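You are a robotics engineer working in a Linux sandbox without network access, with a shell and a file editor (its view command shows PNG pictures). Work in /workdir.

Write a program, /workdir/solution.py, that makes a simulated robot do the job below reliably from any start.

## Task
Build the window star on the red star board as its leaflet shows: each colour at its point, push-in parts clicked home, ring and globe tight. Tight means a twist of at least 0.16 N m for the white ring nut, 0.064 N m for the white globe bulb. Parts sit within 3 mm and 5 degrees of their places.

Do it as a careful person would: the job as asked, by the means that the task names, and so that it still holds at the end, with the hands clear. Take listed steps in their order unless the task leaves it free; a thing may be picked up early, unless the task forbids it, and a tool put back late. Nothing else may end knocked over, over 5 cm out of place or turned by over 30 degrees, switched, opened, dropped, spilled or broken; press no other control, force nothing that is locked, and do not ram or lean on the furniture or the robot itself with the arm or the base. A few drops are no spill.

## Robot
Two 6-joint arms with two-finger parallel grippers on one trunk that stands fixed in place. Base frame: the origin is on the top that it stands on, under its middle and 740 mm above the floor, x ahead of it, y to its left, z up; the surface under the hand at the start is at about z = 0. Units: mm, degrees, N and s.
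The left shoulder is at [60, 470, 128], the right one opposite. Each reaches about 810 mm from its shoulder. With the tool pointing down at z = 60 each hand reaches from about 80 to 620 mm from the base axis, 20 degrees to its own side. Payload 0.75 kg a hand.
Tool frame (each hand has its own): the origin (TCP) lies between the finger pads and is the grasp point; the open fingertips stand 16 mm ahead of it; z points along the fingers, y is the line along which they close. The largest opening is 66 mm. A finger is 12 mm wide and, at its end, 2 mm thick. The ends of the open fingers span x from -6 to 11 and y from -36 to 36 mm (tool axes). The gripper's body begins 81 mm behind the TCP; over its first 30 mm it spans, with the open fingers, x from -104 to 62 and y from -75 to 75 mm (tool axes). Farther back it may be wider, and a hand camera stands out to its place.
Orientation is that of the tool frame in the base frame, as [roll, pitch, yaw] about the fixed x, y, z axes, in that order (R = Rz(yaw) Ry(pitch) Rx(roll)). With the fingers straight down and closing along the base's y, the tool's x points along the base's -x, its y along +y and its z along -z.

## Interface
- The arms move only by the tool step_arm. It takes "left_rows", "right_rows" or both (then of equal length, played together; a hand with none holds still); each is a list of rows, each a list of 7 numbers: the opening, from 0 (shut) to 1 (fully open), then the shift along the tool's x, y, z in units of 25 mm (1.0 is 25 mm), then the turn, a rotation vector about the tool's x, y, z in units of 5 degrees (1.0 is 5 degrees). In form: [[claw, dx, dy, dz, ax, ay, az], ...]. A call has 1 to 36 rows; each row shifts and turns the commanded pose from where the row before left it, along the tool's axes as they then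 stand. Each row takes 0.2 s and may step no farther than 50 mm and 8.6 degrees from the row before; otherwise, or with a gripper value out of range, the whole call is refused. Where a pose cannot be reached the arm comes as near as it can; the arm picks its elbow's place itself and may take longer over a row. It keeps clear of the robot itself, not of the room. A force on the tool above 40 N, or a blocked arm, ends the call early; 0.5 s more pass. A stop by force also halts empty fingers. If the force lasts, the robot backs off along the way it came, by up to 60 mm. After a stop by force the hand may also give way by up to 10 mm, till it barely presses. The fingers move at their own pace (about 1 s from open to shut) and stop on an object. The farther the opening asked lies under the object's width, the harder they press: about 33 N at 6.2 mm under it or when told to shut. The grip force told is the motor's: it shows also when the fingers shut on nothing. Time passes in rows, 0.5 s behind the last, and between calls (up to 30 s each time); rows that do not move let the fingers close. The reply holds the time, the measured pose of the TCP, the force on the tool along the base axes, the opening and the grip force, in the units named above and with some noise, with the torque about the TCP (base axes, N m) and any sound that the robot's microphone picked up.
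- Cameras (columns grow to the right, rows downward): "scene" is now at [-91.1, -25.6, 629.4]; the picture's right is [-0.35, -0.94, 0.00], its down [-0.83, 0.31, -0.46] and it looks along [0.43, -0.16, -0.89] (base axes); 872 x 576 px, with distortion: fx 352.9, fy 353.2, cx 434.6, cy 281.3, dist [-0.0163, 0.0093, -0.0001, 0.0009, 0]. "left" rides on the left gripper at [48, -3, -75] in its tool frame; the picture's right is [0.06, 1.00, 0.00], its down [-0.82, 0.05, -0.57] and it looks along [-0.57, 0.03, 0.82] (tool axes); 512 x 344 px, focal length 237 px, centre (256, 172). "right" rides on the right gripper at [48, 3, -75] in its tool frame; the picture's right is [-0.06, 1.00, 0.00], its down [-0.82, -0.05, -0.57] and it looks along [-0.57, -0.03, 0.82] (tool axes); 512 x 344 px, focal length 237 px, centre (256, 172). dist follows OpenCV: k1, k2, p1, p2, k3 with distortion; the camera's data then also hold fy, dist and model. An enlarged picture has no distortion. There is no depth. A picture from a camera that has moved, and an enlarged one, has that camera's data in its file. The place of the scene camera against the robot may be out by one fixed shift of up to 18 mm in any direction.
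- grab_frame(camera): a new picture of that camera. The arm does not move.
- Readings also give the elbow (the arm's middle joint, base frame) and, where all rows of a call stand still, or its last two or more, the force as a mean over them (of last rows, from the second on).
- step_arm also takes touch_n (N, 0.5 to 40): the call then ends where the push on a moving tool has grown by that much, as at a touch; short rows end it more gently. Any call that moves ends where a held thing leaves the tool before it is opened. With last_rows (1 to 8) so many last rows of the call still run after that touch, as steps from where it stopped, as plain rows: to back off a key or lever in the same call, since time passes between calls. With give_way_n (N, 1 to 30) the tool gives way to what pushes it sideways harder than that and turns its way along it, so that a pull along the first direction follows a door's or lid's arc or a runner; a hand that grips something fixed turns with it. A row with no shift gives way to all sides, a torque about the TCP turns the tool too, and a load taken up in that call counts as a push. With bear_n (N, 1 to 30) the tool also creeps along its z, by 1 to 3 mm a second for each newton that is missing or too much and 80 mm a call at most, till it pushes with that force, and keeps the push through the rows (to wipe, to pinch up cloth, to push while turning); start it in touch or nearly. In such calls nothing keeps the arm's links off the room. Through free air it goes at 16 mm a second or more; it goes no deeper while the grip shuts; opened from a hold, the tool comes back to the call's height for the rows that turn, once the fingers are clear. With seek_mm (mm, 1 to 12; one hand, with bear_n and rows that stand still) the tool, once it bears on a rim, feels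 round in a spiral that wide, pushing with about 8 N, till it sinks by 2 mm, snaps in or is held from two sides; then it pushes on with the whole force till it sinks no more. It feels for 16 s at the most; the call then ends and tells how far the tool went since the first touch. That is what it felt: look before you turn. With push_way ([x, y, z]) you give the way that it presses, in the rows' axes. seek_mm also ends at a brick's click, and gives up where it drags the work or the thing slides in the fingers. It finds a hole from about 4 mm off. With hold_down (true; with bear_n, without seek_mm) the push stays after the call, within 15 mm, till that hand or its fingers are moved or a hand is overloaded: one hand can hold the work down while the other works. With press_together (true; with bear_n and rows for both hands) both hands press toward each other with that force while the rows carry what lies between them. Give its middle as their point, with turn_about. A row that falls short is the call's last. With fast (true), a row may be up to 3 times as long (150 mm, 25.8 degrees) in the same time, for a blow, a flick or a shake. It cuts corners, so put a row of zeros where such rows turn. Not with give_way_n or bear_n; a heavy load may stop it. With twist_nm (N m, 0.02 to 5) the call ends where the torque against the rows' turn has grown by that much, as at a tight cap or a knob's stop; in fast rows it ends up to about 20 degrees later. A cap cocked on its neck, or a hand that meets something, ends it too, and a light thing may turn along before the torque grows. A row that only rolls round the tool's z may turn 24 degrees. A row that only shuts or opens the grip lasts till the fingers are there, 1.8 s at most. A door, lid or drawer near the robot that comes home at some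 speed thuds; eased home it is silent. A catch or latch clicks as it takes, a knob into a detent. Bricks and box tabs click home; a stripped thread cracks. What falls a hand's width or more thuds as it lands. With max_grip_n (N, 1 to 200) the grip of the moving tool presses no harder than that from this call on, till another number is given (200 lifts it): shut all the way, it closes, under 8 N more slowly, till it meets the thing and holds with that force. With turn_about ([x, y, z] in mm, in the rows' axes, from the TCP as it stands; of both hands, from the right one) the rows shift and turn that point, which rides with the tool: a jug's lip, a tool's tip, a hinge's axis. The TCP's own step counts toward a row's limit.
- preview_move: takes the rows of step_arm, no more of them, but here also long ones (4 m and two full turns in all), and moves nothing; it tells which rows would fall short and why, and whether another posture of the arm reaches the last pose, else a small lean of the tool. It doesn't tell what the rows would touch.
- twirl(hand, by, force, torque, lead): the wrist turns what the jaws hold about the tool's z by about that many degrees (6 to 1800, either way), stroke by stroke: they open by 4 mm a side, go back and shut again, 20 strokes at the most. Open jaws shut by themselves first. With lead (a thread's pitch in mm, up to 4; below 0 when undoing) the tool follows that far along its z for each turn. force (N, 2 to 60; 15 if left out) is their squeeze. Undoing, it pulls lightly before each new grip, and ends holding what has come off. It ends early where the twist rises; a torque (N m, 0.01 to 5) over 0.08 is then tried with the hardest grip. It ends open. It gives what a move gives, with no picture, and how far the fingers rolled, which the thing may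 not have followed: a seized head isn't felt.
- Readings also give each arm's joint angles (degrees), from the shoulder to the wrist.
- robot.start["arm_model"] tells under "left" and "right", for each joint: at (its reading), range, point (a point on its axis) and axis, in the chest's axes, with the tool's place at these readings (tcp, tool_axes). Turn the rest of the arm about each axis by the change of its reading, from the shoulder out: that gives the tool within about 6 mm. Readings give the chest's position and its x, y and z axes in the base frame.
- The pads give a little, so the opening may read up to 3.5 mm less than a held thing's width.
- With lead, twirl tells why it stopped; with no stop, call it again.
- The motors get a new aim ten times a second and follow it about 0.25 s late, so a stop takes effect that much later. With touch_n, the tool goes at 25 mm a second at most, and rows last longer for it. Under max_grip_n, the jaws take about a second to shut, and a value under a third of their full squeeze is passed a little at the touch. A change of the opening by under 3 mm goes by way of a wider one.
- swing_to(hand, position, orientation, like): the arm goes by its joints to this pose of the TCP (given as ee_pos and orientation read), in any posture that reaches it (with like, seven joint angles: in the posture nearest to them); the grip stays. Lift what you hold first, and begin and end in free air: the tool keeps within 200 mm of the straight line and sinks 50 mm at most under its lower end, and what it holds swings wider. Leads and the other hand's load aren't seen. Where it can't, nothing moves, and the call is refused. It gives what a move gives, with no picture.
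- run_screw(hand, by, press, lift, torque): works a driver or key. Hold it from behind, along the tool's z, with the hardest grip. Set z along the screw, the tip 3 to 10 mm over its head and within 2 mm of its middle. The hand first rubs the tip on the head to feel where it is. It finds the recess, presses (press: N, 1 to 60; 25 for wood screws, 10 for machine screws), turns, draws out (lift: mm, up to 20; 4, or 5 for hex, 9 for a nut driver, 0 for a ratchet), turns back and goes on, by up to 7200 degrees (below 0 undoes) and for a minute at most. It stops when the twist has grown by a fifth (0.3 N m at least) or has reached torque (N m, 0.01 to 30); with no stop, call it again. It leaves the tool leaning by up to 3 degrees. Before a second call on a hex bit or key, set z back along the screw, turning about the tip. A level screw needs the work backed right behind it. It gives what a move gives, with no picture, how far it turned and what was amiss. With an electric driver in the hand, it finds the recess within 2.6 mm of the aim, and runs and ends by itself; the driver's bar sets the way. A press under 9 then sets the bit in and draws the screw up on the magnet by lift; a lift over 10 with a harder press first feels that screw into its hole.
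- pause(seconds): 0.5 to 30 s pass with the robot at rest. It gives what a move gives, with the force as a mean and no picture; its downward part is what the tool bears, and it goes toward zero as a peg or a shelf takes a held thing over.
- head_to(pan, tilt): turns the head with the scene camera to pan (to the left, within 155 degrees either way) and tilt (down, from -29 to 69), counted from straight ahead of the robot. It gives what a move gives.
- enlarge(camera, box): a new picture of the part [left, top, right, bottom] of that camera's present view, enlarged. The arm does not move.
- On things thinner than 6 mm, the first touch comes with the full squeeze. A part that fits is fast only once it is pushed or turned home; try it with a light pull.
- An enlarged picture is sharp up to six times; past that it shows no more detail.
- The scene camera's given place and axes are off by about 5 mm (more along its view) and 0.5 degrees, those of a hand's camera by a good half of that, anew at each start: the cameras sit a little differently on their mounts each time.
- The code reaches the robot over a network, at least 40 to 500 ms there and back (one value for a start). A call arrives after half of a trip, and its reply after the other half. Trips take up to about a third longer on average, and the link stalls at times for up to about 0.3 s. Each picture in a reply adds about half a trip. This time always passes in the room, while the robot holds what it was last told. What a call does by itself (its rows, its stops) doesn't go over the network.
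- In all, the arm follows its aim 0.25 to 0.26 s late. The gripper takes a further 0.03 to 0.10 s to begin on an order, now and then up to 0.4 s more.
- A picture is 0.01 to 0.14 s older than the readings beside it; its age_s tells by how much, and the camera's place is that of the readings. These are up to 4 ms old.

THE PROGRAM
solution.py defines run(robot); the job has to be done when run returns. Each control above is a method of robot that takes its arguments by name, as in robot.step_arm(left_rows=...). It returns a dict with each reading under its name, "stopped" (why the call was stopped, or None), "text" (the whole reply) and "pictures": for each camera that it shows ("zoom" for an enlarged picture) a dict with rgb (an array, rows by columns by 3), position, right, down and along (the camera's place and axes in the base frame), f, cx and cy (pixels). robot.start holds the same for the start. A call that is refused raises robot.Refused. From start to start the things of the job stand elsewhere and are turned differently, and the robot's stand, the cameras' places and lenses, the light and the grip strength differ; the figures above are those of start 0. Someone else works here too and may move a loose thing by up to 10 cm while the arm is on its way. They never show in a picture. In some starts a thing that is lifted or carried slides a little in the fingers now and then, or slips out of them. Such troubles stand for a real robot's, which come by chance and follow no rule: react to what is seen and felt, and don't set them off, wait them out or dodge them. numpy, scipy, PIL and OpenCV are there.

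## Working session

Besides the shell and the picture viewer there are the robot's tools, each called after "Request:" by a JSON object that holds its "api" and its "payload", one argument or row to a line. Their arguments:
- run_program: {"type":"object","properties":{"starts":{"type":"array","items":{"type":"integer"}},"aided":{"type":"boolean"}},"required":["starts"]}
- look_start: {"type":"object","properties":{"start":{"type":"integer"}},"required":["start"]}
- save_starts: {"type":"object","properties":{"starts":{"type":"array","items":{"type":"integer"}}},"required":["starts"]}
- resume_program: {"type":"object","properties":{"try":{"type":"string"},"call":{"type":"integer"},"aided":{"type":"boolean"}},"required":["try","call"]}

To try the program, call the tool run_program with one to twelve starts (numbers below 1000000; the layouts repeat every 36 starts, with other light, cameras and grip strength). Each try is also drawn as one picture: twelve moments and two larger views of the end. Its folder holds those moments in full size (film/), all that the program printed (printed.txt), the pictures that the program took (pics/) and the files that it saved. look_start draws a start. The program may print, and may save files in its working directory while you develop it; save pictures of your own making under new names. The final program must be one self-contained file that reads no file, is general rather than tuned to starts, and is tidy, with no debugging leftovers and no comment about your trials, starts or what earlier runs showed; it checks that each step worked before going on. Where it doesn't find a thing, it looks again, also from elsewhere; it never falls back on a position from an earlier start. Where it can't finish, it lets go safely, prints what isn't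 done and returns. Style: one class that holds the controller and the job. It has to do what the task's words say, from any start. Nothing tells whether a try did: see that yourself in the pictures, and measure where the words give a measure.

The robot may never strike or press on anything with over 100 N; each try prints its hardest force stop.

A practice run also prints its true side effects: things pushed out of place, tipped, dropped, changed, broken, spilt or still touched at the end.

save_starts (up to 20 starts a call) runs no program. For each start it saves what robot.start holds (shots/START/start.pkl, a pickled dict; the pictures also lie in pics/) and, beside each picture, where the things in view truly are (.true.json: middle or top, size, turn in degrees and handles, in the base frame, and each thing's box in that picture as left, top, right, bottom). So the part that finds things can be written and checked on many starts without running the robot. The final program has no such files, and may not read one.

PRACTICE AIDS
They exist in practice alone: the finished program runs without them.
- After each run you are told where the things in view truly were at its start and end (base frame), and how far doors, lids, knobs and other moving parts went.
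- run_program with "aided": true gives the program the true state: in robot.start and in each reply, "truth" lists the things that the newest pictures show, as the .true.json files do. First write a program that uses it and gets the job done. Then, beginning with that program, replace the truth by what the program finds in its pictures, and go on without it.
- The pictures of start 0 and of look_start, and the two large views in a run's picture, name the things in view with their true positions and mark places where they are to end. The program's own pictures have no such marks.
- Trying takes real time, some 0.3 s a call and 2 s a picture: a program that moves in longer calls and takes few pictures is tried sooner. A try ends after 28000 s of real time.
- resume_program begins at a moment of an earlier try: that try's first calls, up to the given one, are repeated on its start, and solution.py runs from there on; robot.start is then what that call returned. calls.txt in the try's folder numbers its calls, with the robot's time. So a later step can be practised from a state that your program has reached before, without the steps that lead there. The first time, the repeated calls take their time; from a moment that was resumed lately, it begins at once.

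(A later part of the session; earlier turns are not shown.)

```bash
cd /workdir; cat src/h_job.py
```

```text
    # ------------------------------------------------------------ taking and placing

    def close_view(self, hand, kind, centre, margin):
        """A hand's picture that a part fills."""
        shape = SHAPES[kind]
        if kind == "star":
            return self.hand_view(hand)
        return self.hand_view(hand, centre, max(shape["high"], shape["radius"]) + margin)

    def look_at(self, hand, part):
        """Measures a part from close by; returns (merit, pose)."""
        kind = part["kind"]
        view = self.close_view(hand, kind, part["pose"][:3, 3], 20)
        score, pose = max((refit(view, kind, pose) for pose in (part["pose"], *part["others"])),
                          key=lambda found: found[0])
        D.note('look', kind, step_between(part["pose"], pose), score, D.err(kind, pose)); D.dump('look_' + kind, view, pose=pose, prior=part["pose"])  #dev
        return score, pose

    def reach_round(self, hand, tool, run_in):
        """Lowers the open fingers to a pose, or onto the bench just above it, and shuts them lightly.

        Returns how far off they are.
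        """
        def miss():
            return carry(tool, hold["pinch"]) - carry(self.tool(hand), hold["pinch"])

        hold = self.arms[hand]["hold"]
        self.move(hand, shifted(tool, Z * (run_in + 7)))
        self.lower(hand, tool, hold["pinch"], 1.0, 1, run_in)
        for _ in range(3):
            if -miss()[2] > 9:
                raise RuntimeError("the fingers do not get down to the part")
            if not -2.2 < -miss()[2] < 0.9 and self.load(hand) < 4:
                self.move(hand, shifted(self.tool(hand), miss()), rest=1)
                D.note('  last', miss(), self.load(hand))  #dev
        if self.load(hand) > 2:
            self.ease(hand)
        self.grip(hand, 0, 8)
        return miss()

    def grasp(self, hand, part, tool):
        """Takes hold of a part from the hover over it."""
        arm, hold = self.arms[hand], self.arms[hand]["hold"]
        tight = min(clearance(self.room(part), shifted(tool, Z * 9), finger_boxes(hold["opening"]))) < 5
        run_in = 19 if tight else 7
        if np.linalg.norm(step_between(self.tool(hand), hover_over(tool))[:2]) > 5:
            self.move(hand, hover_over(tool))
        if abs(self.reach_round(hand, tool, run_in) @ unit(np.cross(tool[:3, 1], Z))) > min(2 + hold["width"] / 10, 4):
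            D.note('  REGRASP', step_between(tool, self.tool(hand)))  #dev
            self.grip(hand, hold["opening"])
            self.reach_round(hand, shifted(tool, Z * 0.8), run_in)
        for _ in range(2):
            if self.width(hand) > hold["width"] + 5:
                self.grip(hand, hold["opening"])
                self.move(hand, shifted(self.tool(hand), Z * 3), rest=1)
                self.grip(hand, 0, 8)
        held = inverse(self.tool(hand)) @ part["pose"]
        arm["held"] = shifted(held, -Y * carry(inverse(self.tool(hand)) @ tool, hold["pinch"])[1])
        self.grip(hand, 0)
        D.note('grip', self.width(hand), step_between(inverse(tool) @ part["pose"], arm["held"]), D.err(part["kind"], part["pose"]))  #dev
        if not 0.6 * hold["width"] < self.width(hand) < hold["width"] + 6:
            raise RuntimeError("the fingers did not close on the part")

    def take(self, plan):
        """Picks a part up; returns False instead if another grip is called for, or if it has clicked home."""
        hand, part, grip = plan["hand"], plan["part"], plan["grip"]
        arm, planned = self.arms[hand], part["pose"]
        D.note('PLAN', part["kind"], hand, plan["cost"], part["pose"][:3, 3], 'tilts', *[round(angle_between(a[:3, 2], -Z)) for a in (-part["pose"], part["pose"] @ plan["grip"], plan["put"])], 'open', plan["hold"]["opening"], 'rest', None if plan["rest"] is None else plan["rest"][:3, 3], 'merit', part["merit"], len(part["others"]))  #dev
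        self.use(hand)
        arm.update(hold=plan["hold"], opening=plan["hold"]["opening"])
        self.failed.append(planned @ grip)
        self.travel(hand, hover_over(planned @ grip))
        score, pose = self.look_at(hand, part)
        if score < 0.5:
            raise RuntimeError("the part is not where it was")
        part.update(pose=pose, others=[], merit=1.0)
        self.lost.discard(part["kind"])
        if not differ(part["kind"], planned, pose):
            self.grasp(hand, part, pose @ grip)
            self.claim_click(part)
            if part["placed"]:
                self.let_go(hand, part["place"])
            else:
                arm["part"] = part
                self.move(hand, shifted(self.tool(hand), Z * 40))
        self.failed.pop()
        return arm["part"] is part

    def measure_held(self, hand, view):
        """Finds how the part sits in the fingers, where it may have slid or turned."""
        arm = self.arms[hand]
        kind = arm["part"]["kind"]
        inside = dict(view, pose=true_mount(arm), cover=view["cover"] * (kind == "star"))
        found = fit_held(inside, kind, arm["held"])
        D.note('held', step_between(arm["held"], found["pose"]), found["share"], D.err(kind, self.tool(hand) @ found["pose"])); D.dump('held_' + kind, inside, pose=found["pose"], prior=arm["held"])  #dev
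        if found["share"] < 0.2:
            raise RuntimeError("the part cannot be made out in the fingers")
        arm["held"] = found["pose"]

    def sight_place(self, hand, place, put):
        """Measures the held part and its place with the same camera; returns how far the place seems shifted."""
        arm, kind = self.arms[hand], place["kind"]
        hover = shifted(put, Z * (place["entry"] + 22))
        if place["socket"] is None:
            self.travel(hand, hover)
            view, seat, board = self.hand_view(hand), place["poses"][0][:3, 3], None
            if kind != "star":
                cover_up(view, SHAPES[kind], self.tool(hand) @ arm["held"], 4)
                board = self.sight_board(hand, view)
                view = self.close_view(hand, kind, (self.tool(hand) @ arm["held"])[:3, 3], 12)
            self.measure_held(hand, view)
            return np.zeros(3) if board is None else carry(board, seat) - carry(self.board, seat)
        shape, centre = place["socket"][0], carry(self.board, place["socket"][1])
        self.travel(hand, plan_peek(self.room(arm["part"]), arm, hover, centre + shape["edges"][0]))
        view = self.close_view(hand, kind, 0.75 * (self.tool(hand) @ arm["held"])[:3, 3] + 0.25 * centre, 17)
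        self.measure_held(hand, view)
        cover_up(view, SHAPES[kind], self.tool(hand) @ arm["held"])
        doubt, spreads = [2, 2, 0.5, 0.5, 0.5, 0.1], [1, 0.6, 0.4, 0.25, 0.2]
        found = max((fit([view], shape, pose_of(centre + shift), doubt, spreads, pose_of(centre))
                     for shift in (0 * X, *(2 * heading(angle) for angle in range(0, 360, 60)))),
                    key=lambda found: found["count"])
        D.note('mouth', found["pose"][:3, 3] - centre, found["share"], found["count"]); D.dump('mouth_' + kind, view, pose=found["pose"], shape=shape)  #dev
        return found["pose"][:3, 3] - centre if found["count"] > 25 else np.zeros(3)

    def press(self, hand, goal, tip, entry, force):
        """Slides the held part down until it clicks or withstands a force; returns its height above the goal.

        Where the part resists, the joints are aimed so that the push goes straight down. On the rim of
        its place it is pushed more lightly and rocked a little.
        """
        def height():
            return (carry(self.tool(hand), tip) - carry(goal, tip))[2]

        arm, push, rocking, clicks = self.arms[hand], 0.0, 0.0, self.heard["snap"]
        for count in range(50):
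            before = height()
            stride = 5 if 8 < before < entry - 5 else 2.5
            joints = joints_for(arm, shifted(goal, rocking * heading(110 * count) + Z * (before - stride)))
            self.follow(hand, [joints + give(arm, joints) * push], 48, free=False)
            load, on_rim, rocking = self.load(hand), height() > np.clip(entry - 3, 5.5, 11), 0.0
            D.note('  push', push, carry(self.tool(hand), tip) - carry(goal, tip), load, D.near(arm["part"]["kind"], goal @ arm["held"]) if arm["part"] else '')  #dev
            if self.heard["snap"] > clicks or height() < -9:
                break
            moving = before - height() > 0.8
            if load < 1.5 and (height() > entry or not moving):
                self.learn_slack(hand, joints + give(arm, joints) * push)
                push = 0.0
            elif moving:
                push = min(push, max(load - 1, 0))
            elif load > (min(1.5 * force, 11) if on_rim else force):
                break
            else:
                push, rocking = push + (2 if push < 6 else 4), 1.2 * on_rim
        return height()

    def let_go(self, hand, place=None):
        """Opens the fingers as far as there is room, and lifts them clear.

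        A bulb pops out of its place at the least pull, so it is let go with a little push left on.
        """
        arm = self.arms[hand]
        self.ease(hand, 4 if place and place["kind"] in BULB_COLOURS else 0)
        if arm["part"]:
            arm["part"]["pose"], arm["part"] = self.tool(hand) @ arm["held"], None
        self.grip(hand, arm["opening"] or max(arm["hold"]["opening"], self.width(hand) + 8))
        if self.width(hand) < arm["opening"] - 3:
            D.note('  WEDGED', self.width(hand), arm["opening"])  #dev
            self.grip(hand, self.width(hand) - 3)
        self.move(hand, hover_over(self.tool(hand)))

    def insert(self, hand, place, put):
        """Sets the held part on its place, pushes it home, lets go and looks whether it stays."""
        arm, kind, entry = self.arms[hand], place["kind"], place["entry"]
        part, planned = arm["part"], arm["held"]
        for attempt in range(6):
            groping = math.sqrt(max(attempt - 1, 0)) * heading(137 * (attempt + len(self.failed)))
            shift = self.sight_place(hand, place, put) + groping
            seats = [shifted(self.board @ pose, shift) for pose in place["poses"]]
            if differ(kind, planned, arm["held"]):
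                put, planned = plan_put(self.room(part), arm, seats, entry + 22)[1], arm["held"]
                if put is None:
                    break
                continue
            seat = seated(kind, put @ arm["held"], seats)
            goal, clicks = seat @ inverse(arm["held"]), self.heard["snap"]
            tip = carry(arm["held"], Z * (0 if kind == "fuse" else SHAPES[kind]["low"]))
            self.lower(hand, shifted(goal, Z * (entry + 2)), tip, 0.6)
            height = self.press(hand, goal, tip, entry, place["force"])
            D.note('PRESSED', kind, attempt, height, self.heard["snap"] - clicks)  #dev
            clicked = self.heard["snap"] > clicks
            if clicked or height < (entry / 2 if kind == "cup" else 5):
                part.update(placed=True, place=place, turned=0.0)
                self.let_go(hand, place)
                part["pose"] = seat
                if not clicked and self.look_at(hand, part)[0] < 0.3:
                    part["placed"] = False
                    raise RuntimeError("the part did not stay on its place")
                return
            self.ease(hand)
            self.move(hand, shifted(self.tool(hand), Z * (entry + 15 - height)))
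        self.failed += [put] * (put is not None)
        raise RuntimeError("the part does not go home")

    def set_down(self, hand, put, goal):
        """Puts the held part down on the bench."""
        arm, kind = self.arms[hand], self.arms[hand]["part"]["kind"]
        self.travel(hand, shifted(put, Z * 25))
        tool = seated(kind, put @ arm["held"], [goal]) @ inverse(arm["held"])
        self.lower(hand, shifted(tool, Z * 4), PINCH, 2.0, 1)
        self.press(hand, tool, PINCH, 2, 2.5)
        self.let_go(hand)

    def put_aside(self, hand):
        arm = self.arms[hand]
        room = self.room(arm["part"])
        _, put, goal = plan_put(room, arm, [pose for pose, _ in stopovers(room, arm["part"]["kind"])], 25)
        if put is None:
            put = pose_of(stopovers(room, "nut")[0][0][:3, 3], DOWN)
            lowest = min(carry(put @ arm["held"], SHAPES[arm["part"]["kind"]]["hull"])[:, 2].min(), put[2, 3] - 16)
            put = shifted(put, Z * (put[2, 3] - 6 - lowest))
            goal = put @ arm["held"]
        self.set_down(hand, put, goal)

    def clicks_owed(self):
        """How many of the parts that clicked home have been heard to pop loose again."""
        pushed_in = sum(part["placed"] and part["place"]["force"] == FIRM for part in self.parts)
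        return pushed_in - self.heard["snap"] + self.heard["pop"]

    def claim_click(self, part):
        """Counts a part as home if it lies on a place of its kind and a click is not yet accounted for."""
        for place in STEPS:
            open_to_it = place["kind"] == part["kind"] and place["force"] == FIRM and self.part_on(place) is None
            if open_to_it and self.clicks_owed() < 0 and overlap(part, {"pose": self.board @ place["poses"][0]}, 8):
                part.update(placed=True, place=place, pose=self.board @ place["poses"][0])

    def press_fuse(self, hand, part):
        """Pushes the fuse down into its clips with the tips of the shut fingers."""
        tip, rotation = np.array([3.7, 0, 16]), self.board[:3, :3] @ DOWN
        tool = pose_of(part["pose"][:3, 3] + Z * SHAPES["fuse"]["radius"] - rotation @ tip, rotation)
        self.use(hand)
        self.arms[hand].update(hold=HOLDS["fuse"], opening=1.0)
        self.travel(hand, hover_over(tool))
        self.lower(hand, shifted(tool, Z * 9), tip, 0.8)
        self.press(hand, tool, tip, 7, AGAIN)
        self.let_go(hand)

    def press_gripped(self, part):
        """Grips a part on its place and pushes it down."""
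        plan = self.plan_move(part, part["pose"], [part["pose"]], 25)
        if plan is not NO_PLAN:
            hand, tool = plan["hand"], part["pose"] @ plan["grip"]
            self.use(hand)
            self.arms[hand].update(hold=plan["hold"], opening=plan["hold"]["opening"])
            self.travel(hand, hover_over(tool))
            self.grasp(hand, part, tool)
            self.press(hand, self.tool(hand), PINCH, 0, FIRM if part["kind"] in ("holder", "globe") else AGAIN)
            self.let_go(hand, part["place"])

    def press_again(self, places, owed=0):
        """Pushes on the parts at these places, twice over, for as long as more than so many clicks are owed."""
        for part in filter(None, map(self.part_on, 2 * places)):
            if self.clicks_owed() <= owed:
                return
            D.note('AGAIN', part["kind"], self.clicks_owed())  #dev
            if part["kind"] == "fuse":
                self.press_fuse("right", part)
            else:
                self.press_gripped(part)

    # ------------------------------------------------------------ screwing

    def tighten(self, hand, twist):
        """Turns on bit by bit until the part withstands twice a twist or the fingers slip; tells if it is tight."""
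        twists = []
        self.grip(hand, 0)
        while len(twists) < 28 and sum(twists[-3:]) < 3 * 2 * twist:
            self.roll(hand, 1.3, 10, rest=3)
            twists.append(self.reading[f"{hand}_moment"][2] - WRIST_DRAG)
        D.note('  tighten', np.array(twists))  #dev
        return len(twists) < 28 or np.mean(twists[-6:]) > 1.2 * twist

    def screw(self, hand, part):
        """Turns a part down its thread, stroke by stroke, until it is tight."""
        arm, hold, place = self.arms[hand], HOLDS[part["kind"]], part["place"]
        self.use(hand)
        for _ in range(9):
            sunk = min(part["turned"] / 360 * PITCH, place["thread"])
            position = part["pose"][:3, 3] + Z * (hold["height"] + hold["pinch"][2] - sunk)
            joints = joints_for(arm, pose_of(position, DOWN))
            tool = tool_at(arm, np.r_[joints[:5], -167 * arm["side"]])
            arm.update(hold=hold, opening=hold["opening"])
            if np.abs(step_between(self.tool(hand), tool)).max() > 12:
                self.travel(hand, shifted(tool, Z * 30))
            miss = step_between(self.tool(hand), tool)
            if np.linalg.norm(miss[:2]) > 1.4 or abs(miss[2]) > 2.5:
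                self.lower(hand, tool, hold["pinch"], 0.7, 2)
            self.ease(hand)
            self.grip(hand, 0, 15)
            if self.width(hand) < 0.8 * hold["width"]:
                part["placed"] = False
                raise RuntimeError("the part has come off its thread")
            joints = self.joints(hand)
            self.follow(hand, [joints + give(arm, joints) * LIGHT], 15, free=False)
            stopped = self.roll(hand, 304, 10, twist_nm=0.11)
            part["turned"] += (self.joints(hand)[5] - joints[5]) * arm["side"]
            D.note('stroke', stopped, part["turned"], self.width(hand), step_between(tool, self.tool(hand))[:3], D.near(part["kind"], part["pose"]))  #dev
            tight = stopped and self.tighten(hand, place["twist"])
            if tight and part["turned"] / 360 * PITCH > 0.6 * place["thread"]:
                part.update(tight=True, pose=shifted(part["pose"], -Z * place["thread"]))
                self.grip(hand, hold["opening"])
                self.move(hand, hover_over(self.tool(hand)))
                return
            if tight:
                self.roll(hand, (joints[5] - self.joints(hand)[5]) * arm["side"] - 8, 10)
                part["turned"] = 0.0
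            self.ease(hand)
            self.grip(hand, hold["opening"])
            self.roll(hand, (joints[5] - self.joints(hand)[5]) * arm["side"], 23)
        part["placed"] = False
        raise RuntimeError("the thread does not take")

    # ------------------------------------------------------------ the order of work

    def plan_move(self, part, pose, goals, lift, hold=None):
        """The best way for either hand to take a part from a pose to one of these goals."""
        room, hold, best = self.room(part), hold or HOLDS[part["kind"]], NO_PLAN
        for hand, bias in (("right", 0), ("left", 2)):
            if best["cost"] > 6:
                plan = plan_transfer(room, self.arms[hand], part["kind"], hold, pose, goals, lift)
                best = min(best, dict(plan, cost=plan["cost"] + bias, hand=hand, part=part, rest=None), key=cost_of)
        return best

    def plan_stopover(self, part, onward=None):
        """The best way to put a part down elsewhere.

        onward gives the cost of going on from there; without it, the part is to get out of the way.
        """
        kind, best = part["kind"], NO_PLAN
        holds = [(HOLDS[kind], 4), *((hold, 7) for hold in SPARE_HOLDS.get(kind, ()))]
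        spots = stopovers(self.room(part if onward else None), kind)
        for (hold, toll), (pose, rest) in itertools.product(holds, spots):
            plan = self.plan_move(part, part["pose"], [pose], 25, hold) if toll < best["cost"] else NO_PLAN
            if plan["cost"] + toll < best["cost"]:
                cost = plan["cost"] + toll + (onward(rest) if onward else 0)
                best = min(best, dict(plan, cost=cost, rest=rest), key=cost_of)
        return best

    def choose(self, place):
        """The best next move towards filling a place: straight there, by a stopover, or by moving a neighbour."""
        def distance(other):
            return min(np.linalg.norm(other["pose"][:3, 3] - part["pose"][:3, 3]) for part in parts)

        def straight(part, pose):
            return self.plan_move(part, pose, goals, place["entry"] + 22)

        def trusted(plan):
            if plan is NO_PLAN:
                return math.inf
            return plan["cost"] + 20 * max(0.85 - plan["part"]["merit"], 0) + 2 * self.doubts(plan["part"])

        goals, best = [self.board @ pose for pose in place["poses"]], NO_PLAN
        parts = sorted(self.loose(place["kind"]),
                       key=lambda part: np.linalg.norm(part["pose"][:3, 3] - goals[0][:3, 3]))
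        for part in parts:
            if trusted(best) > 3 and (part["kind"] != "fuse" or lies_flat(self.room(), part["pose"])):
                best = min(best, straight(part, part["pose"]), key=trusted)
        for part in parts:
            if best["cost"] > 14:
                best = min(best, self.plan_stopover(part, lambda rest: straight(part, rest)["cost"]), key=trusted)
        for other in sorted(self.parts, key=distance):
            if best is NO_PLAN and not other["placed"] and 0 < distance(other) < 80:
                best = self.plan_stopover(other)
        if best is NO_PLAN:
            self.failed += [pose_of(part["pose"][:3, 3]) for part in parts]
            raise RuntimeError("no hand can get at the part")
        return best

    def relocate(self, plan):
        """Takes a part to a stopover; tells whether the planned grip would do."""
        if not self.take(plan):
            return False
        self.set_down(plan["hand"], plan["put"], plan["goal"])
        plan["part"]["pose"] = plan["rest"]
        return True

    def uncover(self, kind):
        """Moves away the loose part that is likeliest to hide one of this kind; returns where to look next."""
        def suspicion(part):
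            view = self.scene_view(part["pose"][:3, 3], 70)
            stray = stray_colour(self.room(), view, LOOKS[kind][0], part, self.parts)
            D.note('  stray', part["kind"], part["pose"][:3, 3], stray)  #dev
            return (stray + 20) * SHAPES[part["kind"]]["radius"] * (2 - abs(part["pose"][2, 2]))

        suspects = [part for part in self.parts if not part["placed"] and part["kind"] not in (kind, "star")
                    and self.doubts(part) < 2 and not any(overlap(part, other, 30) for other in self.cleared)]
        for part, _ in itertools.product(sorted(suspects, key=suspicion, reverse=True), range(2)):
            plan, spot = self.plan_stopover(part), part["pose"][:3, 3]
            if plan is not NO_PLAN and self.relocate(plan):
                self.cleared.append(part)
                return spot
        return self.last_seen

    def advance(self, place):
        """Makes one move towards filling a place."""
        if not self.loose(place["kind"]):
            raise RuntimeError("the part is nowhere to be seen")
        plan = self.choose(place)
        hand, part = plan["hand"], plan["part"]
        self.last_seen = part["pose"][:3, 3]
        if plan["rest"] is not None:
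            self.relocate(plan)
            return
        if not self.take(plan):
            return
        clicks, owed = self.heard["snap"], self.clicks_owed()
        try:
            self.insert(hand, place, plan["put"])
            if place["force"] == FIRM:
                self.press_again([place], owed)
        finally:
            part["placed"] &= place["force"] != FIRM or self.heard["snap"] > clicks
        if not part["placed"]:
            raise RuntimeError("the part does not click")

    def free_hands(self):
        """Puts down what is still held, opens the fingers and lifts them clear."""
        for hand, arm in self.arms.items():
            for _ in range(3):
                try:
                    if arm["part"] and not arm["part"]["placed"] and self.width(hand) > 0.25 * arm["hold"]["width"]:
                        self.move(hand, shifted(self.tool(hand), Z * 20))
                        self.put_aside(hand)
                    elif arm["part"]:
                        arm["part"], self.last_seen = None, self.tool(hand)[:3, 3]
                    if self.tool(hand)[2, 3] < 150 and arm["hold"]:
                        self.let_go(hand)
                    break
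                except TROUBLES as trouble:
                    print(f"While freeing the {hand} hand: {trouble}.")

    def part_on(self, place):
        return next((part for part in self.parts if part["placed"] and part["place"] is place), None)

    def done(self, place):
        part = self.part_on(place)
        return part is not None and (place["twist"] is None or part.get("tight", False))

    def fill(self, place):
        """Works on a place until it is done; after any trouble it looks the bench over and goes on."""
        troubled = False
        for _ in range(16):
            try:
                if troubled and self.part_on(place) is None:
                    self.search(place["kind"], self.last_seen)
                troubled = False
                if self.part_on(place) is None:
                    self.advance(place)
                elif not self.done(place):
                    self.screw("right", self.part_on(place))
                for layer in LAYERS:
                    if place is layer[-1] and self.done(place):
                        self.press_again(layer)
            except TROUBLES as trouble:
                print(f"{NAMES[place['kind']]}: {trouble}.")
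                D.note('TROUBLE', place["kind"], trouble, '' if type(trouble) is RuntimeError else 'CRASH ' + traceback.format_exc())  #dev
                troubled = True
                self.free_hands()
            if self.done(place):
                D.state(self, f'DONE {place["kind"]} {D.near(place["kind"], self.part_on(place)["pose"])}')  #dev
                return
        raise RuntimeError(f"gave up on the {NAMES[place['kind']]}")

    def build(self):
        try:
            for hand in self.arms:
                self.park(hand)
            self.find_board()
            self.survey()
            for place in STEPS:
                if self.done(place): continue  #dev
                self.fill(place)
        except TROUBLES as trouble:
            print(f"Stopped: {trouble}.")
        self.free_hands()
        for hand in self.arms:
            try:
                self.park(hand)
            except TROUBLES as trouble:
                print(f"The {hand} hand could not be parked: {trouble}.")
        missing = Counter(NAMES[place["kind"]] for place in STEPS if not self.done(place))
        missing += Counter({"part that popped loose": self.clicks_owed()})
        if missing:
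            print("Not done: " + ", ".join(f"{count} {name}" for name, count in missing.items()) + ".")
        else:
            print("The star is built.")
        D.note('END', dict(missing), dict(self.heard))  #dev


def run(robot):
    StarBuilder(robot).build()
```

```bash
cd /workdir; cat src/g_control.py; cat exp/res1.py; cat exp/devtail.py; cat exp/none.py
```

```text
# ---------------------------------------------------------------- the job

# What is raised where a step does not work out, or a picture cannot be made sense of.
TROUBLES = (RuntimeError, ValueError, cv2.error)


class StarBuilder:
    """The controller and the job."""

    def __init__(self, robot):
        self.robot = robot
        self.reading = robot.start
        self.arms = {hand: new_arm(robot.start, hand) for hand in SIDE}
        self.balance = {camera: np.ones(3) for camera in ("scene", *SIDE)}
        self.overview = None
        self.scene_fix = np.eye(4)
        self.bench = self.board = None
        self.parts = []
        self.failed = []
        self.last_seen = None
        self.lost = set()
        self.cleared = []
        self.heard = Counter()

    # ------------------------------------------------------------ moving

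    def call(self, control, **arguments):
        try:
            reply = getattr(self.robot, control)(**arguments)
        except self.robot.Refused as refusal:
            raise RuntimeError(str(refusal)) from refusal
        self.heard.update(re.findall("[a-z]+", str(reply.get("heard") or "")))
        if "clock" in reply:
            self.reading = reply
            for hand, arm in self.arms.items():
                arm["read"] = read_pose(reply, hand)
        D.call(self, control, arguments, reply)  #dev
        return reply

    def joints(self, hand):
        return backward(self.arms[hand], self.arms[hand]["read"])

    def tool(self, hand):
        return tool_at(self.arms[hand], self.joints(hand))

    def width(self, hand):
        return self.reading[f"{hand}_gripper_width"]

    def torques(self, hand):
        """What the joints up to the elbow put out beyond holding the arm."""
        arm = self.arms[hand]
        return -levers(arm, self.joints(hand), -Z * arm["hand"]) @ self.reading[f"{hand}_wrist_force"]

    def load(self, hand):
        """How hard the tool bears down, going by the shoulder and the elbow beyond their friction."""
        lengths = np.maximum(levers(self.arms[hand], self.joints(hand), 0 * X)[1:3] @ -Z, 0.15)
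        return ((self.torques(hand)[1:3] - [SHOULDER_DRAG, ELBOW_DRAG]) / lengths - [0, 1]).max()

    def follow(self, hand, path, pace, free=True, rest=0, **options):
        """Drives the joints through a list of readings at up to `pace` mm a row.

        Each joint is aimed ahead by its friction. `free` says that the move ends in free air,
        where the slack of the joints can be measured anew.
        """
        arm, last = self.arms[hand], self.joints(hand)
        aims = [arm["aim"]]
        for joints in path:
            arm["lead"] = np.clip(arm["lead"] + (joints - last) / 0.1, -1, 1)
            start, end, last = aims[-1], forward(arm, joints + arm["slack"] + arm["lead"] * FRICTION), joints
            step = step_between(start, end)
            count = math.ceil(max(np.linalg.norm(step[:3]) / pace, np.linalg.norm(step[3:]) / 8.4, 1))
            aims += [moved(start, step * (k + 1) / count) for k in range(count)]
        aims += aims[-1:] * rest
        for first in range(0, len(aims) - 1, 36):
            part = aims[first:first + 37]
            steps = [inverse(start) @ end for start, end in zip(part, part[1:])]
            rows = [np.r_[arm["opening"] / FULL_OPENING, step[:3, 3] / 25, turn_of(step) / 5].tolist()
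                    for step in steps]
            stopped = self.call("step_arm", **{f"{hand}_rows": rows}, **options)["stopped"]
            if stopped:
                self.forget_aim(hand)
                raise RuntimeError(stopped)
        arm["aim"] = aims[-1]
        if free and self.load(hand) < 4:
            self.learn_slack(hand, last)

    def learn_slack(self, hand, wanted):
        arm = self.arms[hand]
        arm["slack"] = np.clip(arm["slack"] + wanted - self.joints(hand), USUAL_SLACK - 2, USUAL_SLACK + 2)
        self.forget_aim(hand)

    def forget_aim(self, hand):
        """Reckons the aim anew from where the arm rests."""
        arm = self.arms[hand]
        arm["aim"] = forward(arm, self.joints(hand) + arm["slack"] + arm["lead"] * FRICTION)

    def ease(self, hand, keep=0):
        """Takes the push off where the tool stands, all but `keep` newtons."""
        arm = self.arms[hand]
        arm["lead"] = np.zeros(6)
        for _ in range(3):
            joints, ahead = self.joints(hand), backward(arm, arm["aim"]) - self.joints(hand)
            ahead[1:3] = (arm["slack"] + self.torques(hand) / STIFFNESS)[1:3]
            arm["aim"] = forward(arm, joints + ahead)
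            self.follow(hand, [joints + give(arm, joints) * keep], 15, free=False)
            if self.load(hand) < 0.5 + 1.5 * keep:
                return

    def move(self, hand, goal, pace=20, **options):
        """Moves the tool along a straight line."""
        start = self.tool(hand)
        step = step_between(start, goal)
        count = math.ceil(max(np.linalg.norm(step[:3]) / (0.8 * pace), np.linalg.norm(step[3:]) / 7, 1))
        path = [joints_for(self.arms[hand], moved(start, step * (k + 1) / count)) for k in range(count)]
        if any(joints is None for joints in path):
            raise RuntimeError("out of reach")
        self.follow(hand, path, pace, **options)

    def swing(self, hand, stops):
        """Moves the joints evenly from posture to posture."""
        arm, path = self.arms[hand], [self.joints(hand)]
        for stop in stops:
            poses = [forward(arm, joints) for joints in np.linspace(path[-1], stop, 9)]
            steps = np.array([step_between(first, second) for first, second in zip(poses, poses[1:])])
            rows = max(np.linalg.norm(steps[:, :3], axis=1).max() / 4.5, np.linalg.norm(steps[:, 3:], axis=1).max())
            path += list(np.linspace(path[-1], stop, math.ceil(rows - 0.01) + 1)[1:])
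        self.follow(hand, path[1:], 48, rest=1)

    def roll(self, hand, degrees, pace, rest=0, **options):
        """Turns the last joint alone; tells whether a twist stopped it."""
        arm, count = self.arms[hand], max(math.ceil(abs(degrees) / pace), 1)
        rows = [[arm["opening"] / FULL_OPENING, 0, 0, 0, 0, 0, angle / 5]
                for angle in [degrees / count] * count + [0] * rest]
        stopped = self.call("step_arm", **{f"{hand}_rows": rows}, **options)["stopped"]
        arm["aim"] = arm["read"] if stopped else arm["aim"] @ pose_of(0 * X, turn(Z * degrees))
        return bool(stopped)

    def room(self, without=None):
        """All that the hands have to keep clear of."""
        balls = [balls_of(part["kind"], part["pose"]) for part in self.parts if part is not without]
        posts = [(0, 0, 55, 700)]
        for arm in self.arms.values():
            x, y, _ = arm["shoulder"] + arm["errors"][9:12]
            posts += [(x, y, 106, 10), (x, y, 68, 80), (x, y, 50, 150)]
        edge = [carry(self.bench, [LEAFLET_FOOT, LEAFLET_END, 0] + turn(Y * LEAFLET_LEAN) @ Z * up)
                for up in range(0, 310, 15)]
        studs = [carry(self.board, pin + Z * 30) for pin in (*PINS, 0 * X)]
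        balls += [(*point, 7) for point in edge + studs] + [(*carry(self.board, (-40, y, 30)), 3) for y in (14, -14)]
        deck = self.board[2, 3] + (STAR_TOP if self.part_on(STAR_STEP) else BOARD_TOP)
        return {"bench": self.bench, "deck": deck, "posts": posts, "balls": np.vstack(balls), "failed": self.failed}

    def travel(self, hand, goal):
        """Takes the tool, and what it holds, to a pose by a clear way."""
        arm, joints = self.arms[hand], joints_for(self.arms[hand], goal)
        if joints is None:
            raise RuntimeError("out of reach")
        part = arm["part"]
        load = None if part is None else balls_of(part["kind"], arm["held"])
        opening = max(self.width(hand), arm["opening"])
        self.swing(hand, route(self.room(part), arm, self.joints(hand), joints, opening, load))

    def grip(self, hand, opening, squeeze=200):
        self.arms[hand]["opening"] = float(np.clip(opening, 0, FULL_OPENING))
        rows = [[self.arms[hand]["opening"] / FULL_OPENING, 0, 0, 0, 0, 0, 0]]
        self.call("step_arm", **{f"{hand}_rows": rows}, max_grip_n=squeeze)

    def lower(self, hand, goal, point, tolerance, rounds=3, run_in=7):
        """Brings the tool down in short steps, steering a point that rides with it onto its place.

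        The joints stick when they change direction, so they are kept going one way. It ends early
        where the tool is held up.
        """
        def miss():
            return carry(goal, point) - carry(self.tool(hand), point)

        for attempt in range(rounds):
            if attempt or -miss()[2] < run_in + 5:
                self.move(hand, shifted(goal, Z * (run_in + 11)))
            self.move(hand, shifted(goal, Z * run_in), 8, rest=1)
            for height in (*range(run_in - 2, 4, -2), 3.4, 2, 0.8, -0.2):
                if self.load(hand) > 4 or -miss()[2] > height + 11:
                    D.note('  HELD UP', miss(), self.load(hand))  #dev
                    return
                self.move(hand, shifted(self.tool(hand), miss() + Z * height), rest=1)
                D.note('  lower', miss(), self.load(hand))  #dev
                if height <= 2 and np.linalg.norm(miss()[:2]) < tolerance + 0.2 * attempt:
                    return

    # ------------------------------------------------------------ looking

    def zoom(self, camera, view, centre, radius):
        """An enlarged picture of a ball round a point."""
        size = np.array(view["rgb"].shape[1::-1])
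        pixels = project(view, centre + radius * np.r_[view["pose"][:3, :2].T, -view["pose"][:3, :2].T])
        half = size / 2 * np.clip((np.ptp(pixels, axis=0) / size).max(), 1 / 6, 1)
        middle = np.clip(project(view, centre), half, size - half)
        box = [round(value) for value in (*(middle - half), *(middle + half))]
        return self.call("enlarge", camera=camera, box=box)["pictures"]["zoom"]

    def turn_head(self, pan, tilt):
        self.call("head_to", pan=pan, tilt=tilt)
        self.overview = self.call("grab_frame", camera="scene")["pictures"]["scene"]

    def scene_view(self, centre, radius):
        wide = make_view(self.overview, self.scene_fix @ picture_pose(self.overview))
        picture = self.zoom("scene", wide, centre, radius)
        return make_view(picture, self.scene_fix @ picture_pose(picture), self.balance["scene"])

    def hand_view(self, hand, centre=None, radius=None):
        """A picture from a hand's camera, enlarged round a point if one is given."""
        arm = self.arms[hand]
        if centre is None:
            picture = self.call("grab_frame", camera=hand)["pictures"][hand]
        else:
            wide = make_view(arm["picture"], self.tool(hand) @ true_mount(arm))
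            picture = self.zoom(hand, wide, centre, radius)
        arm["read"] = shifted(picture_pose(picture), -arm["camera_shift"]) @ inverse(arm["mount"])
        view = make_view(picture, self.tool(hand) @ true_mount(arm), self.balance[hand])
        view["cover"] = finger_cover(view, self.tool(hand), self.width(hand))
        return view

    def rebalance(self, camera, view):
        gains = white_balance(view["rgb"])
        if gains is not None:
            self.balance[camera] = self.balance[camera] * gains
            view.update(rgb=view["rgb"] * gains.astype(np.float32), maps={})

    def find_board(self):
        """Turns the head until the board is found."""
        if self.board is not None: return  #dev
        for pan, tilt in ((-15, 52), (5, 45), (-40, 45), (40, 55), (-75, 55)):
            self.turn_head(pan, tilt)
            if self.locate_board():
                return
        raise RuntimeError("the star board is not in sight")

    def locate_board(self):
        """Measures the board in the head's present view and levels the camera by it; tells whether it was there."""
        view = make_view(self.overview, picture_pose(self.overview))
        self.rebalance("scene", view)
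        patches = blobs(cv2.morphologyEx(colour_map(view, "board"), cv2.MORPH_CLOSE, np.ones((3, 3))) > 0.5, 300)
        for patch in patches[:3]:
            centre = on_level(view, patch, BOARD_TOP).mean(axis=0)
            close = self.scene_view(centre, 170)
            self.rebalance("scene", close)
            found = max((fit([close], BOARD, pose_of(centre - Z * BOARD_TOP, turn(Z * yaw)), [20, 20, 20, 1, 1, 15],
                             [8, 6, 4, 2, 1, 1]) for yaw in (0, -20, 20)), key=lambda found: found["count"])
            if found["share"] < 0.5:
                continue
            views = [close] + [self.scene_view(carry(found["pose"], Y * side), 190) for side in (300, -300)]
            found = fit(views, BOARD_AND_MAT, found["pose"], [20, 20, 20, 1, 1, 3], [4, 2, 1, 1, 0.6, 0.6])
            self.bench = self.board = pose_of(found["pose"][:3, 3] * [1, 1, 0], turn(Z * bearing(found["pose"][:3, 0])))
            self.scene_fix, self.last_seen = self.board @ inverse(found["pose"]), self.board[:3, 3]
            self.arms["right"]["wall"] = carry(self.bench, (-350, WALL, 0))[1]
            D.note('board', found["pose"][:3, 3], turn_of(found["pose"]), found["share"])  #dev
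            return True
        return False

    def follow_board(self):
        """Looks whether the board has been shifted or lifted, and goes on from where it lies now."""
        star = self.part_on(STAR_STEP)
        shape, pose = (SHAPES["star"], star["pose"]) if star else (BOARD, self.board)
        view = self.scene_view(pose[:3, 3], 150)
        cover_parts(view, self.parts, 2)
        found = fit_widely(view, shape, pose, [10, 10, 10, 3, 3, 5], 30)
        change = found["pose"] @ inverse(pose)
        D.note('follow', step_between(pose, found["pose"]), found["share"], np.linalg.norm(carry(found["pose"], PINS) - carry(pose, PINS), axis=1).max()); D.dump('follow_star', view, pose=found["pose"], shape=shape)  #dev
        if found["share"] > 0.65 and np.linalg.norm(carry(found["pose"], PINS) - carry(pose, PINS), axis=1).max() > 6:
            self.board = change @ self.board
            for part in self.parts:
                part["pose"] = change @ part["pose"] if part["placed"] else part["pose"]

    def sight_board(self, hand, view, reach=0):
        """Where this hand's camera sees the board, which may seem up to `reach` off; None if it does not."""
        arm, doubt = self.arms[hand], np.array([3, 3, 3, 0.7, 0.7, 0.7])
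        found = fit([view], BOARD, self.board, doubt, [2, 1, 0.6, 0.6])
        if reach:
            found = fit_widely(view, BOARD, self.board, 6 * doubt, reach)
        D.note('sight', step_between(self.board, found["pose"]), found["share"], found["count"])  #dev
        if found["share"] < 0.65 or found["count"] < 30:
            return None
        seen = inverse(view["pose"]) @ found["pose"]
        arm["sightings"].append({"joints": self.joints(hand), "seen": seen, "target": self.board,
                                 "weight": weight_of(found, [0.4, 0.4, 0.4, 0.15, 0.15, 0.15])})
        for _ in range(2):
            calibrate(arm)
        view["pose"] = self.tool(hand) @ true_mount(arm)
        return view["pose"] @ seen

    def sight_fingers(self, hand, view):
        """Measures where the camera sits on the hand."""
        arm = self.arms[hand]
        inside = dict(view, pose=true_mount(arm), cover=0 * view["cover"])
        found = fit([inside], finger_drawing(self.width(hand)), np.eye(4),
                    [3, 3, 3, 0.3, 0.3, 0.3], [3, 2, 1, 0.5, 0.4])
        D.note('fingers', step_between(np.eye(4), found["pose"]), found["share"])  #dev
        if found["share"] > 0.6:
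            seen = inverse(inside["pose"]) @ found["pose"]
            arm["sightings"].append({"joints": None, "seen": seen, "target": np.eye(4),
                                     "weight": weight_of(found, [0.2, 0.2, 0.2, 0.2, 0.2, 0.2])})
            calibrate(arm)
            view["pose"] = self.tool(hand) @ true_mount(arm)
            view["cover"] = finger_cover(view, self.tool(hand), self.width(hand))

    def calibrate_arm(self, hand):
        """Looks at the board from several sides."""
        arm = self.arms[hand]
        outward = bearing(self.board[:3, 3] - arm["shoulder"])
        beyond = max(np.linalg.norm((self.board[:3, 3] - arm["shoulder"])[:2]) - 500, 0)
        stands, seen = ((0, 150, 0, 0), (20, 125, 5, -70), (-30, 110, 0, 70), (130, 125, 20, 0)), 0
        for back, height, tilt, roll in 2 * stands:
            position = self.board[:3, 3] - heading(outward) * (back + 0.35 * beyond) + Z * height
            rotation = turn(Z * outward) @ turn(Y * -(tilt + 0.14 * beyond)) @ DOWN @ turn(Z * roll)
            self.travel(hand, pose_of(position, rotation))
            view = self.hand_view(hand)
            self.rebalance(hand, view)
            self.sight_fingers(hand, view)
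            seen += self.sight_board(hand, view, 75) is not None
            if seen == len(stands):
                return
        if seen < 2:
            arm.update(sightings=[], errors=0 * arm["errors"])
            raise RuntimeError(f"the {hand} hand's camera does not make out the board")

    def park(self, hand):
        """Takes an arm out of the head camera's sight and out of the other arm's way."""
        arm = self.arms[hand]
        goal = pose_of(arm["shoulder"] + [190, 0, 200], DOWN)
        if self.board is None:
            self.swing(hand, [joints_for(arm, goal)])
        elif np.abs(step_between(self.tool(hand), goal)).max() > 25:
            self.travel(hand, goal)

    def use(self, hand):
        self.park("left" if hand == "right" else "right")
        if not self.arms[hand]["sightings"]:
            self.calibrate_arm(hand)

    def loose(self, kind):
        return [part for part in self.parts if part["kind"] == kind and not part["placed"]]

    def doubts(self, part):
        """How often a grip has failed at this part's place."""
        return sum(np.linalg.norm(carry(tool, PINCH) - part["pose"][:3, 3]) < 18 for tool in self.failed)

    def survey(self):
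        """Looks the bench over with the head camera until all loose parts are accounted for."""
        for hand in self.arms:
            self.park(hand)
        self.parts = [part for part in self.parts if part["placed"]]
        wanted = Counter(place["kind"] for place in STEPS) - Counter(part["kind"] for part in self.parts)
        room, found, shift = self.room(), [], 25 * heading(140 * len(self.failed)) * bool(self.failed)
        for tile, radius in [((10, 290, 20), 240), *((tile, 140) for tile in TILES), ((0, 0, 20), 300)]:
            sure = [part for part in found if part["merit"] > 0.88]
            lacking = wanted - Counter(part["kind"] for part in sure)
            kinds = [kind for kind in lacking if (kind == "star") == (radius > 200)]
            if kinds:
                view = self.scene_view(carry(self.bench, tile) + shift, radius)
                D.dump('tile', view)  #dev
                seen = find_parts(room, view, kinds, self.parts + sure)
                for part in seen:
                    part["merit"] -= 0.1 * max(self.doubts(part) - 1, 0)
                found = distinct(found + seen)
        for part in found:
            wanted[part["kind"]] -= 1
            if wanted[part["kind"]] >= 0 or part["merit"] > 0.88:
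                self.parts.append(part)
        D.parts(self)  #dev

    def look_round(self, kind, point, distance, radius):
        """Looks for a part round a point with the nearer hand's camera; returns it, or None."""
        hand = "right" if point[1] < 60 else "left"
        tool = plan_look(self.room(), self.arms[hand], point, distance)
        if tool is None:
            return None
        self.use(hand)
        self.arms[hand]["opening"] = FULL_OPENING
        self.travel(hand, tool)
        view = self.hand_view(hand, point, radius)
        known = [part for part in self.parts if part["placed"] or part["kind"] != kind]
        seen = find_parts(self.room(), view, [kind], known)
        D.note('round', kind, point, [(round(p["merit"], 2), p["pose"][:3, 3], D.err(kind, p["pose"])) for p in seen]); D.dump('round_' + kind, view, pose=seen[0]["pose"] if seen else pose_of(point))  #dev
        return max(seen, key=lambda part: part["merit"] - np.linalg.norm(part["pose"][:3, 3] - point) / 200,
                   default=None)

    def search(self, kind, last_seen):
        """Looks for a part with the head camera, then with the hands' cameras.

        If these have looked for it in vain before, another part is first moved out of the way.
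        """
        def in_sight():
            return any(part["merit"] > 0.65 and self.doubts(part) < 3 for part in self.loose(kind))

        self.survey()
        self.follow_board()
        if not in_sight() and kind in self.lost and len(self.cleared) < 6:
            last_seen = self.uncover(kind)
            self.survey()
        if in_sight():
            return
        self.lost.add(kind)
        points = [carry(self.bench, (x, y, 20)) for x in (100, -50, -200) for y in range(-480, 400, 165)]
        for point in [last_seen, *sorted(points, key=lambda point: np.linalg.norm(point - last_seen))]:
            part = self.look_round(kind, point * [1, 1, 0] + Z * 25, 270, 125)
            if part and part["merit"] > 0.7:
                self.parts = [other for other in self.parts
                              if other["placed"] or not overlap(part, other, 20 if other["kind"] == kind else 12)]
                self.parts.append(part)
                if self.doubts(part) < 3 or part["merit"] > 0.88:
                    return

def body(robot):
    b=StarBuilder.__new__(StarBuilder); b.robot=robot; D.restore(b,'/workdir/runs/025_start52/state130.pkl')
    b.bench=b.board
    for a in b.arms.values():
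        for s in a['sightings']: s['target']=np.eye(4) if s['joints'] is None else b.board
    D.max_clock=420
    b.follow_board()
    for place in STEPS: b.fill(place)
def run(robot): dev_run(robot,body)


import pickle, time, re, os
np.set_printoptions(precision=2, suppress=True, linewidth=200)
class Abort(Exception): pass
Trouble=RuntimeError
class D:
    troubles=0; max_troubles=8; max_clock=2000
    f=None; seen=[]; n=0; clock=0; log=[]; truth={}; t0=time.time(); b=None
    @staticmethod
    def note(*a):
        if D.f is None: D.f=open('log.txt','a',buffering=1)
        if a[0]=='TROUBLE': D.troubles+=1
        if a[0] in('PLAN','round','TROUBLE') and (D.troubles>D.max_troubles or D.clock>D.max_clock):
            _print('ABORT',file=D.f); raise Abort('dev cap')
        _print(f'[{D.n} {D.clock:.0f}s]',*[round(float(x),2) if isinstance(x,(float,np.floating)) else x for x in a],file=D.f)
    @staticmethod
    def call(b,name,k,r):
        D.n+=1; D.clock=r.get('clock',D.clock); D.b=b
        for t in r.get('truth') or []: D.truth[(t['name'],t.get('id'))]=t
        D.last_truth=r.get('truth') or getattr(D,'last_truth',[])
        extra={k:v for k,v in r.items() if not k.startswith(('left','right','chest','head')) and k not in('text','clock','truth','pictures','stops so far') and v is not None}
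        if 'clock' in r and (extra or name in('twirl',) or 'bear_n' in k): D.note('  >',name,extra,r['text'].split('clock')[0].strip()[:400])
        with open('calls.pkl','ab') as f:
            pickle.dump((name,k,{a:v for a,v in r.items() if a!='pictures'},{h:(m['errors'],m['slack'],m['lead']) for h,m in b.arms.items()}),f)
    @staticmethod
    def state(b,tag=''):
        d={k:v for k,v in b.__dict__.items() if k not in('robot',)}; d['_steps']=STEPS
        pickle.dump(d,open(f'state{D.n}.pkl','wb')); D.note('STATE',tag)
    @staticmethod
    def kindof(name):
        w=name.split(); return {'globe':'globe','push-in':w[0]}.get(w[1],w[-1])
    @staticmethod
    def true(kind,pose):
        off=D.b.board@pose_of([-373.3,84.7,0]); c=[(carry(off,t['centre']),t) for t in getattr(D,'last_truth',[]) if D.kindof(t['name'])==kind]
        c=[x for x in c if np.linalg.norm(x[0]-pose[:3,3])<45]
        return min(c,key=lambda x:np.linalg.norm(x[0]-pose[:3,3])) if c else None
    @staticmethod
    def err(kind,pose):
        t=D.true(kind,pose); return '' if t is None else f"err {(pose[:3,3]-t[0]).round(1)} tilt {angle_between(Z,pose[:3,2]):.0f}/{t[1]['tilt']}"
    @staticmethod
    def near(kind,pose):
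        t=D.true(kind,pose); return '' if t is None else f"T {[int(x) for x in t[1]['centre']]} {t[1]['tilt']} {t[1]['yaw']:.0f}"
    @staticmethod
    def dump(tag,view,**k):
        v=dict(view,maps={},rgb=cv2.imencode('.jpg',np.clip(view['rgb'],0,255).astype(np.uint8),[1,97])[1],cover=None if view['cover'] is None else cv2.imencode('.png',view['cover'])[1])
        pickle.dump(dict(view=v,board=D.b.board,**k),open(f'v{D.n:04d}_{tag}.pkl','wb'))
    @staticmethod
    def restore(b,path):
        b.__dict__.update(pickle.load(open(path,'rb'))); old=b.__dict__.pop('_steps',[]); [p.update(place=STEPS[[q is p['place'] for q in old].index(True)]) for p in b.parts if 'place' in p]; D.b=b; D.last_truth=b.robot.start.get('truth') or b.reading.get('truth') or []; D.n=int(re.findall(r'state(\d+)',path)[0])
    @staticmethod
    def parts(b):
        D.note('SURVEY',len(b.parts),'; '.join(f"{p['kind']} {p['pose'][:3,3].round().astype(int)} m{p['merit']:.2f} t{angle_between(Z,p['pose'][:3,2]):.0f}{'+'*len(p['others'])}" for p in b.parts if not p['placed']))
        D.state(b,'survey')

import builtins, traceback
_print=builtins.print
def dev_run(robot,body=lambda robot:StarBuilder(robot).build()):
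    global print
    print=lambda *a:D.note('PRINT',*a)
    try: body(robot)
    except Abort: _print('ABORT')
    except Exception: _print(traceback.format_exc()[-600:]); D.note('CRASH',traceback.format_exc())
run=dev_run

D.max_troubles=14; D.max_clock=2600
```

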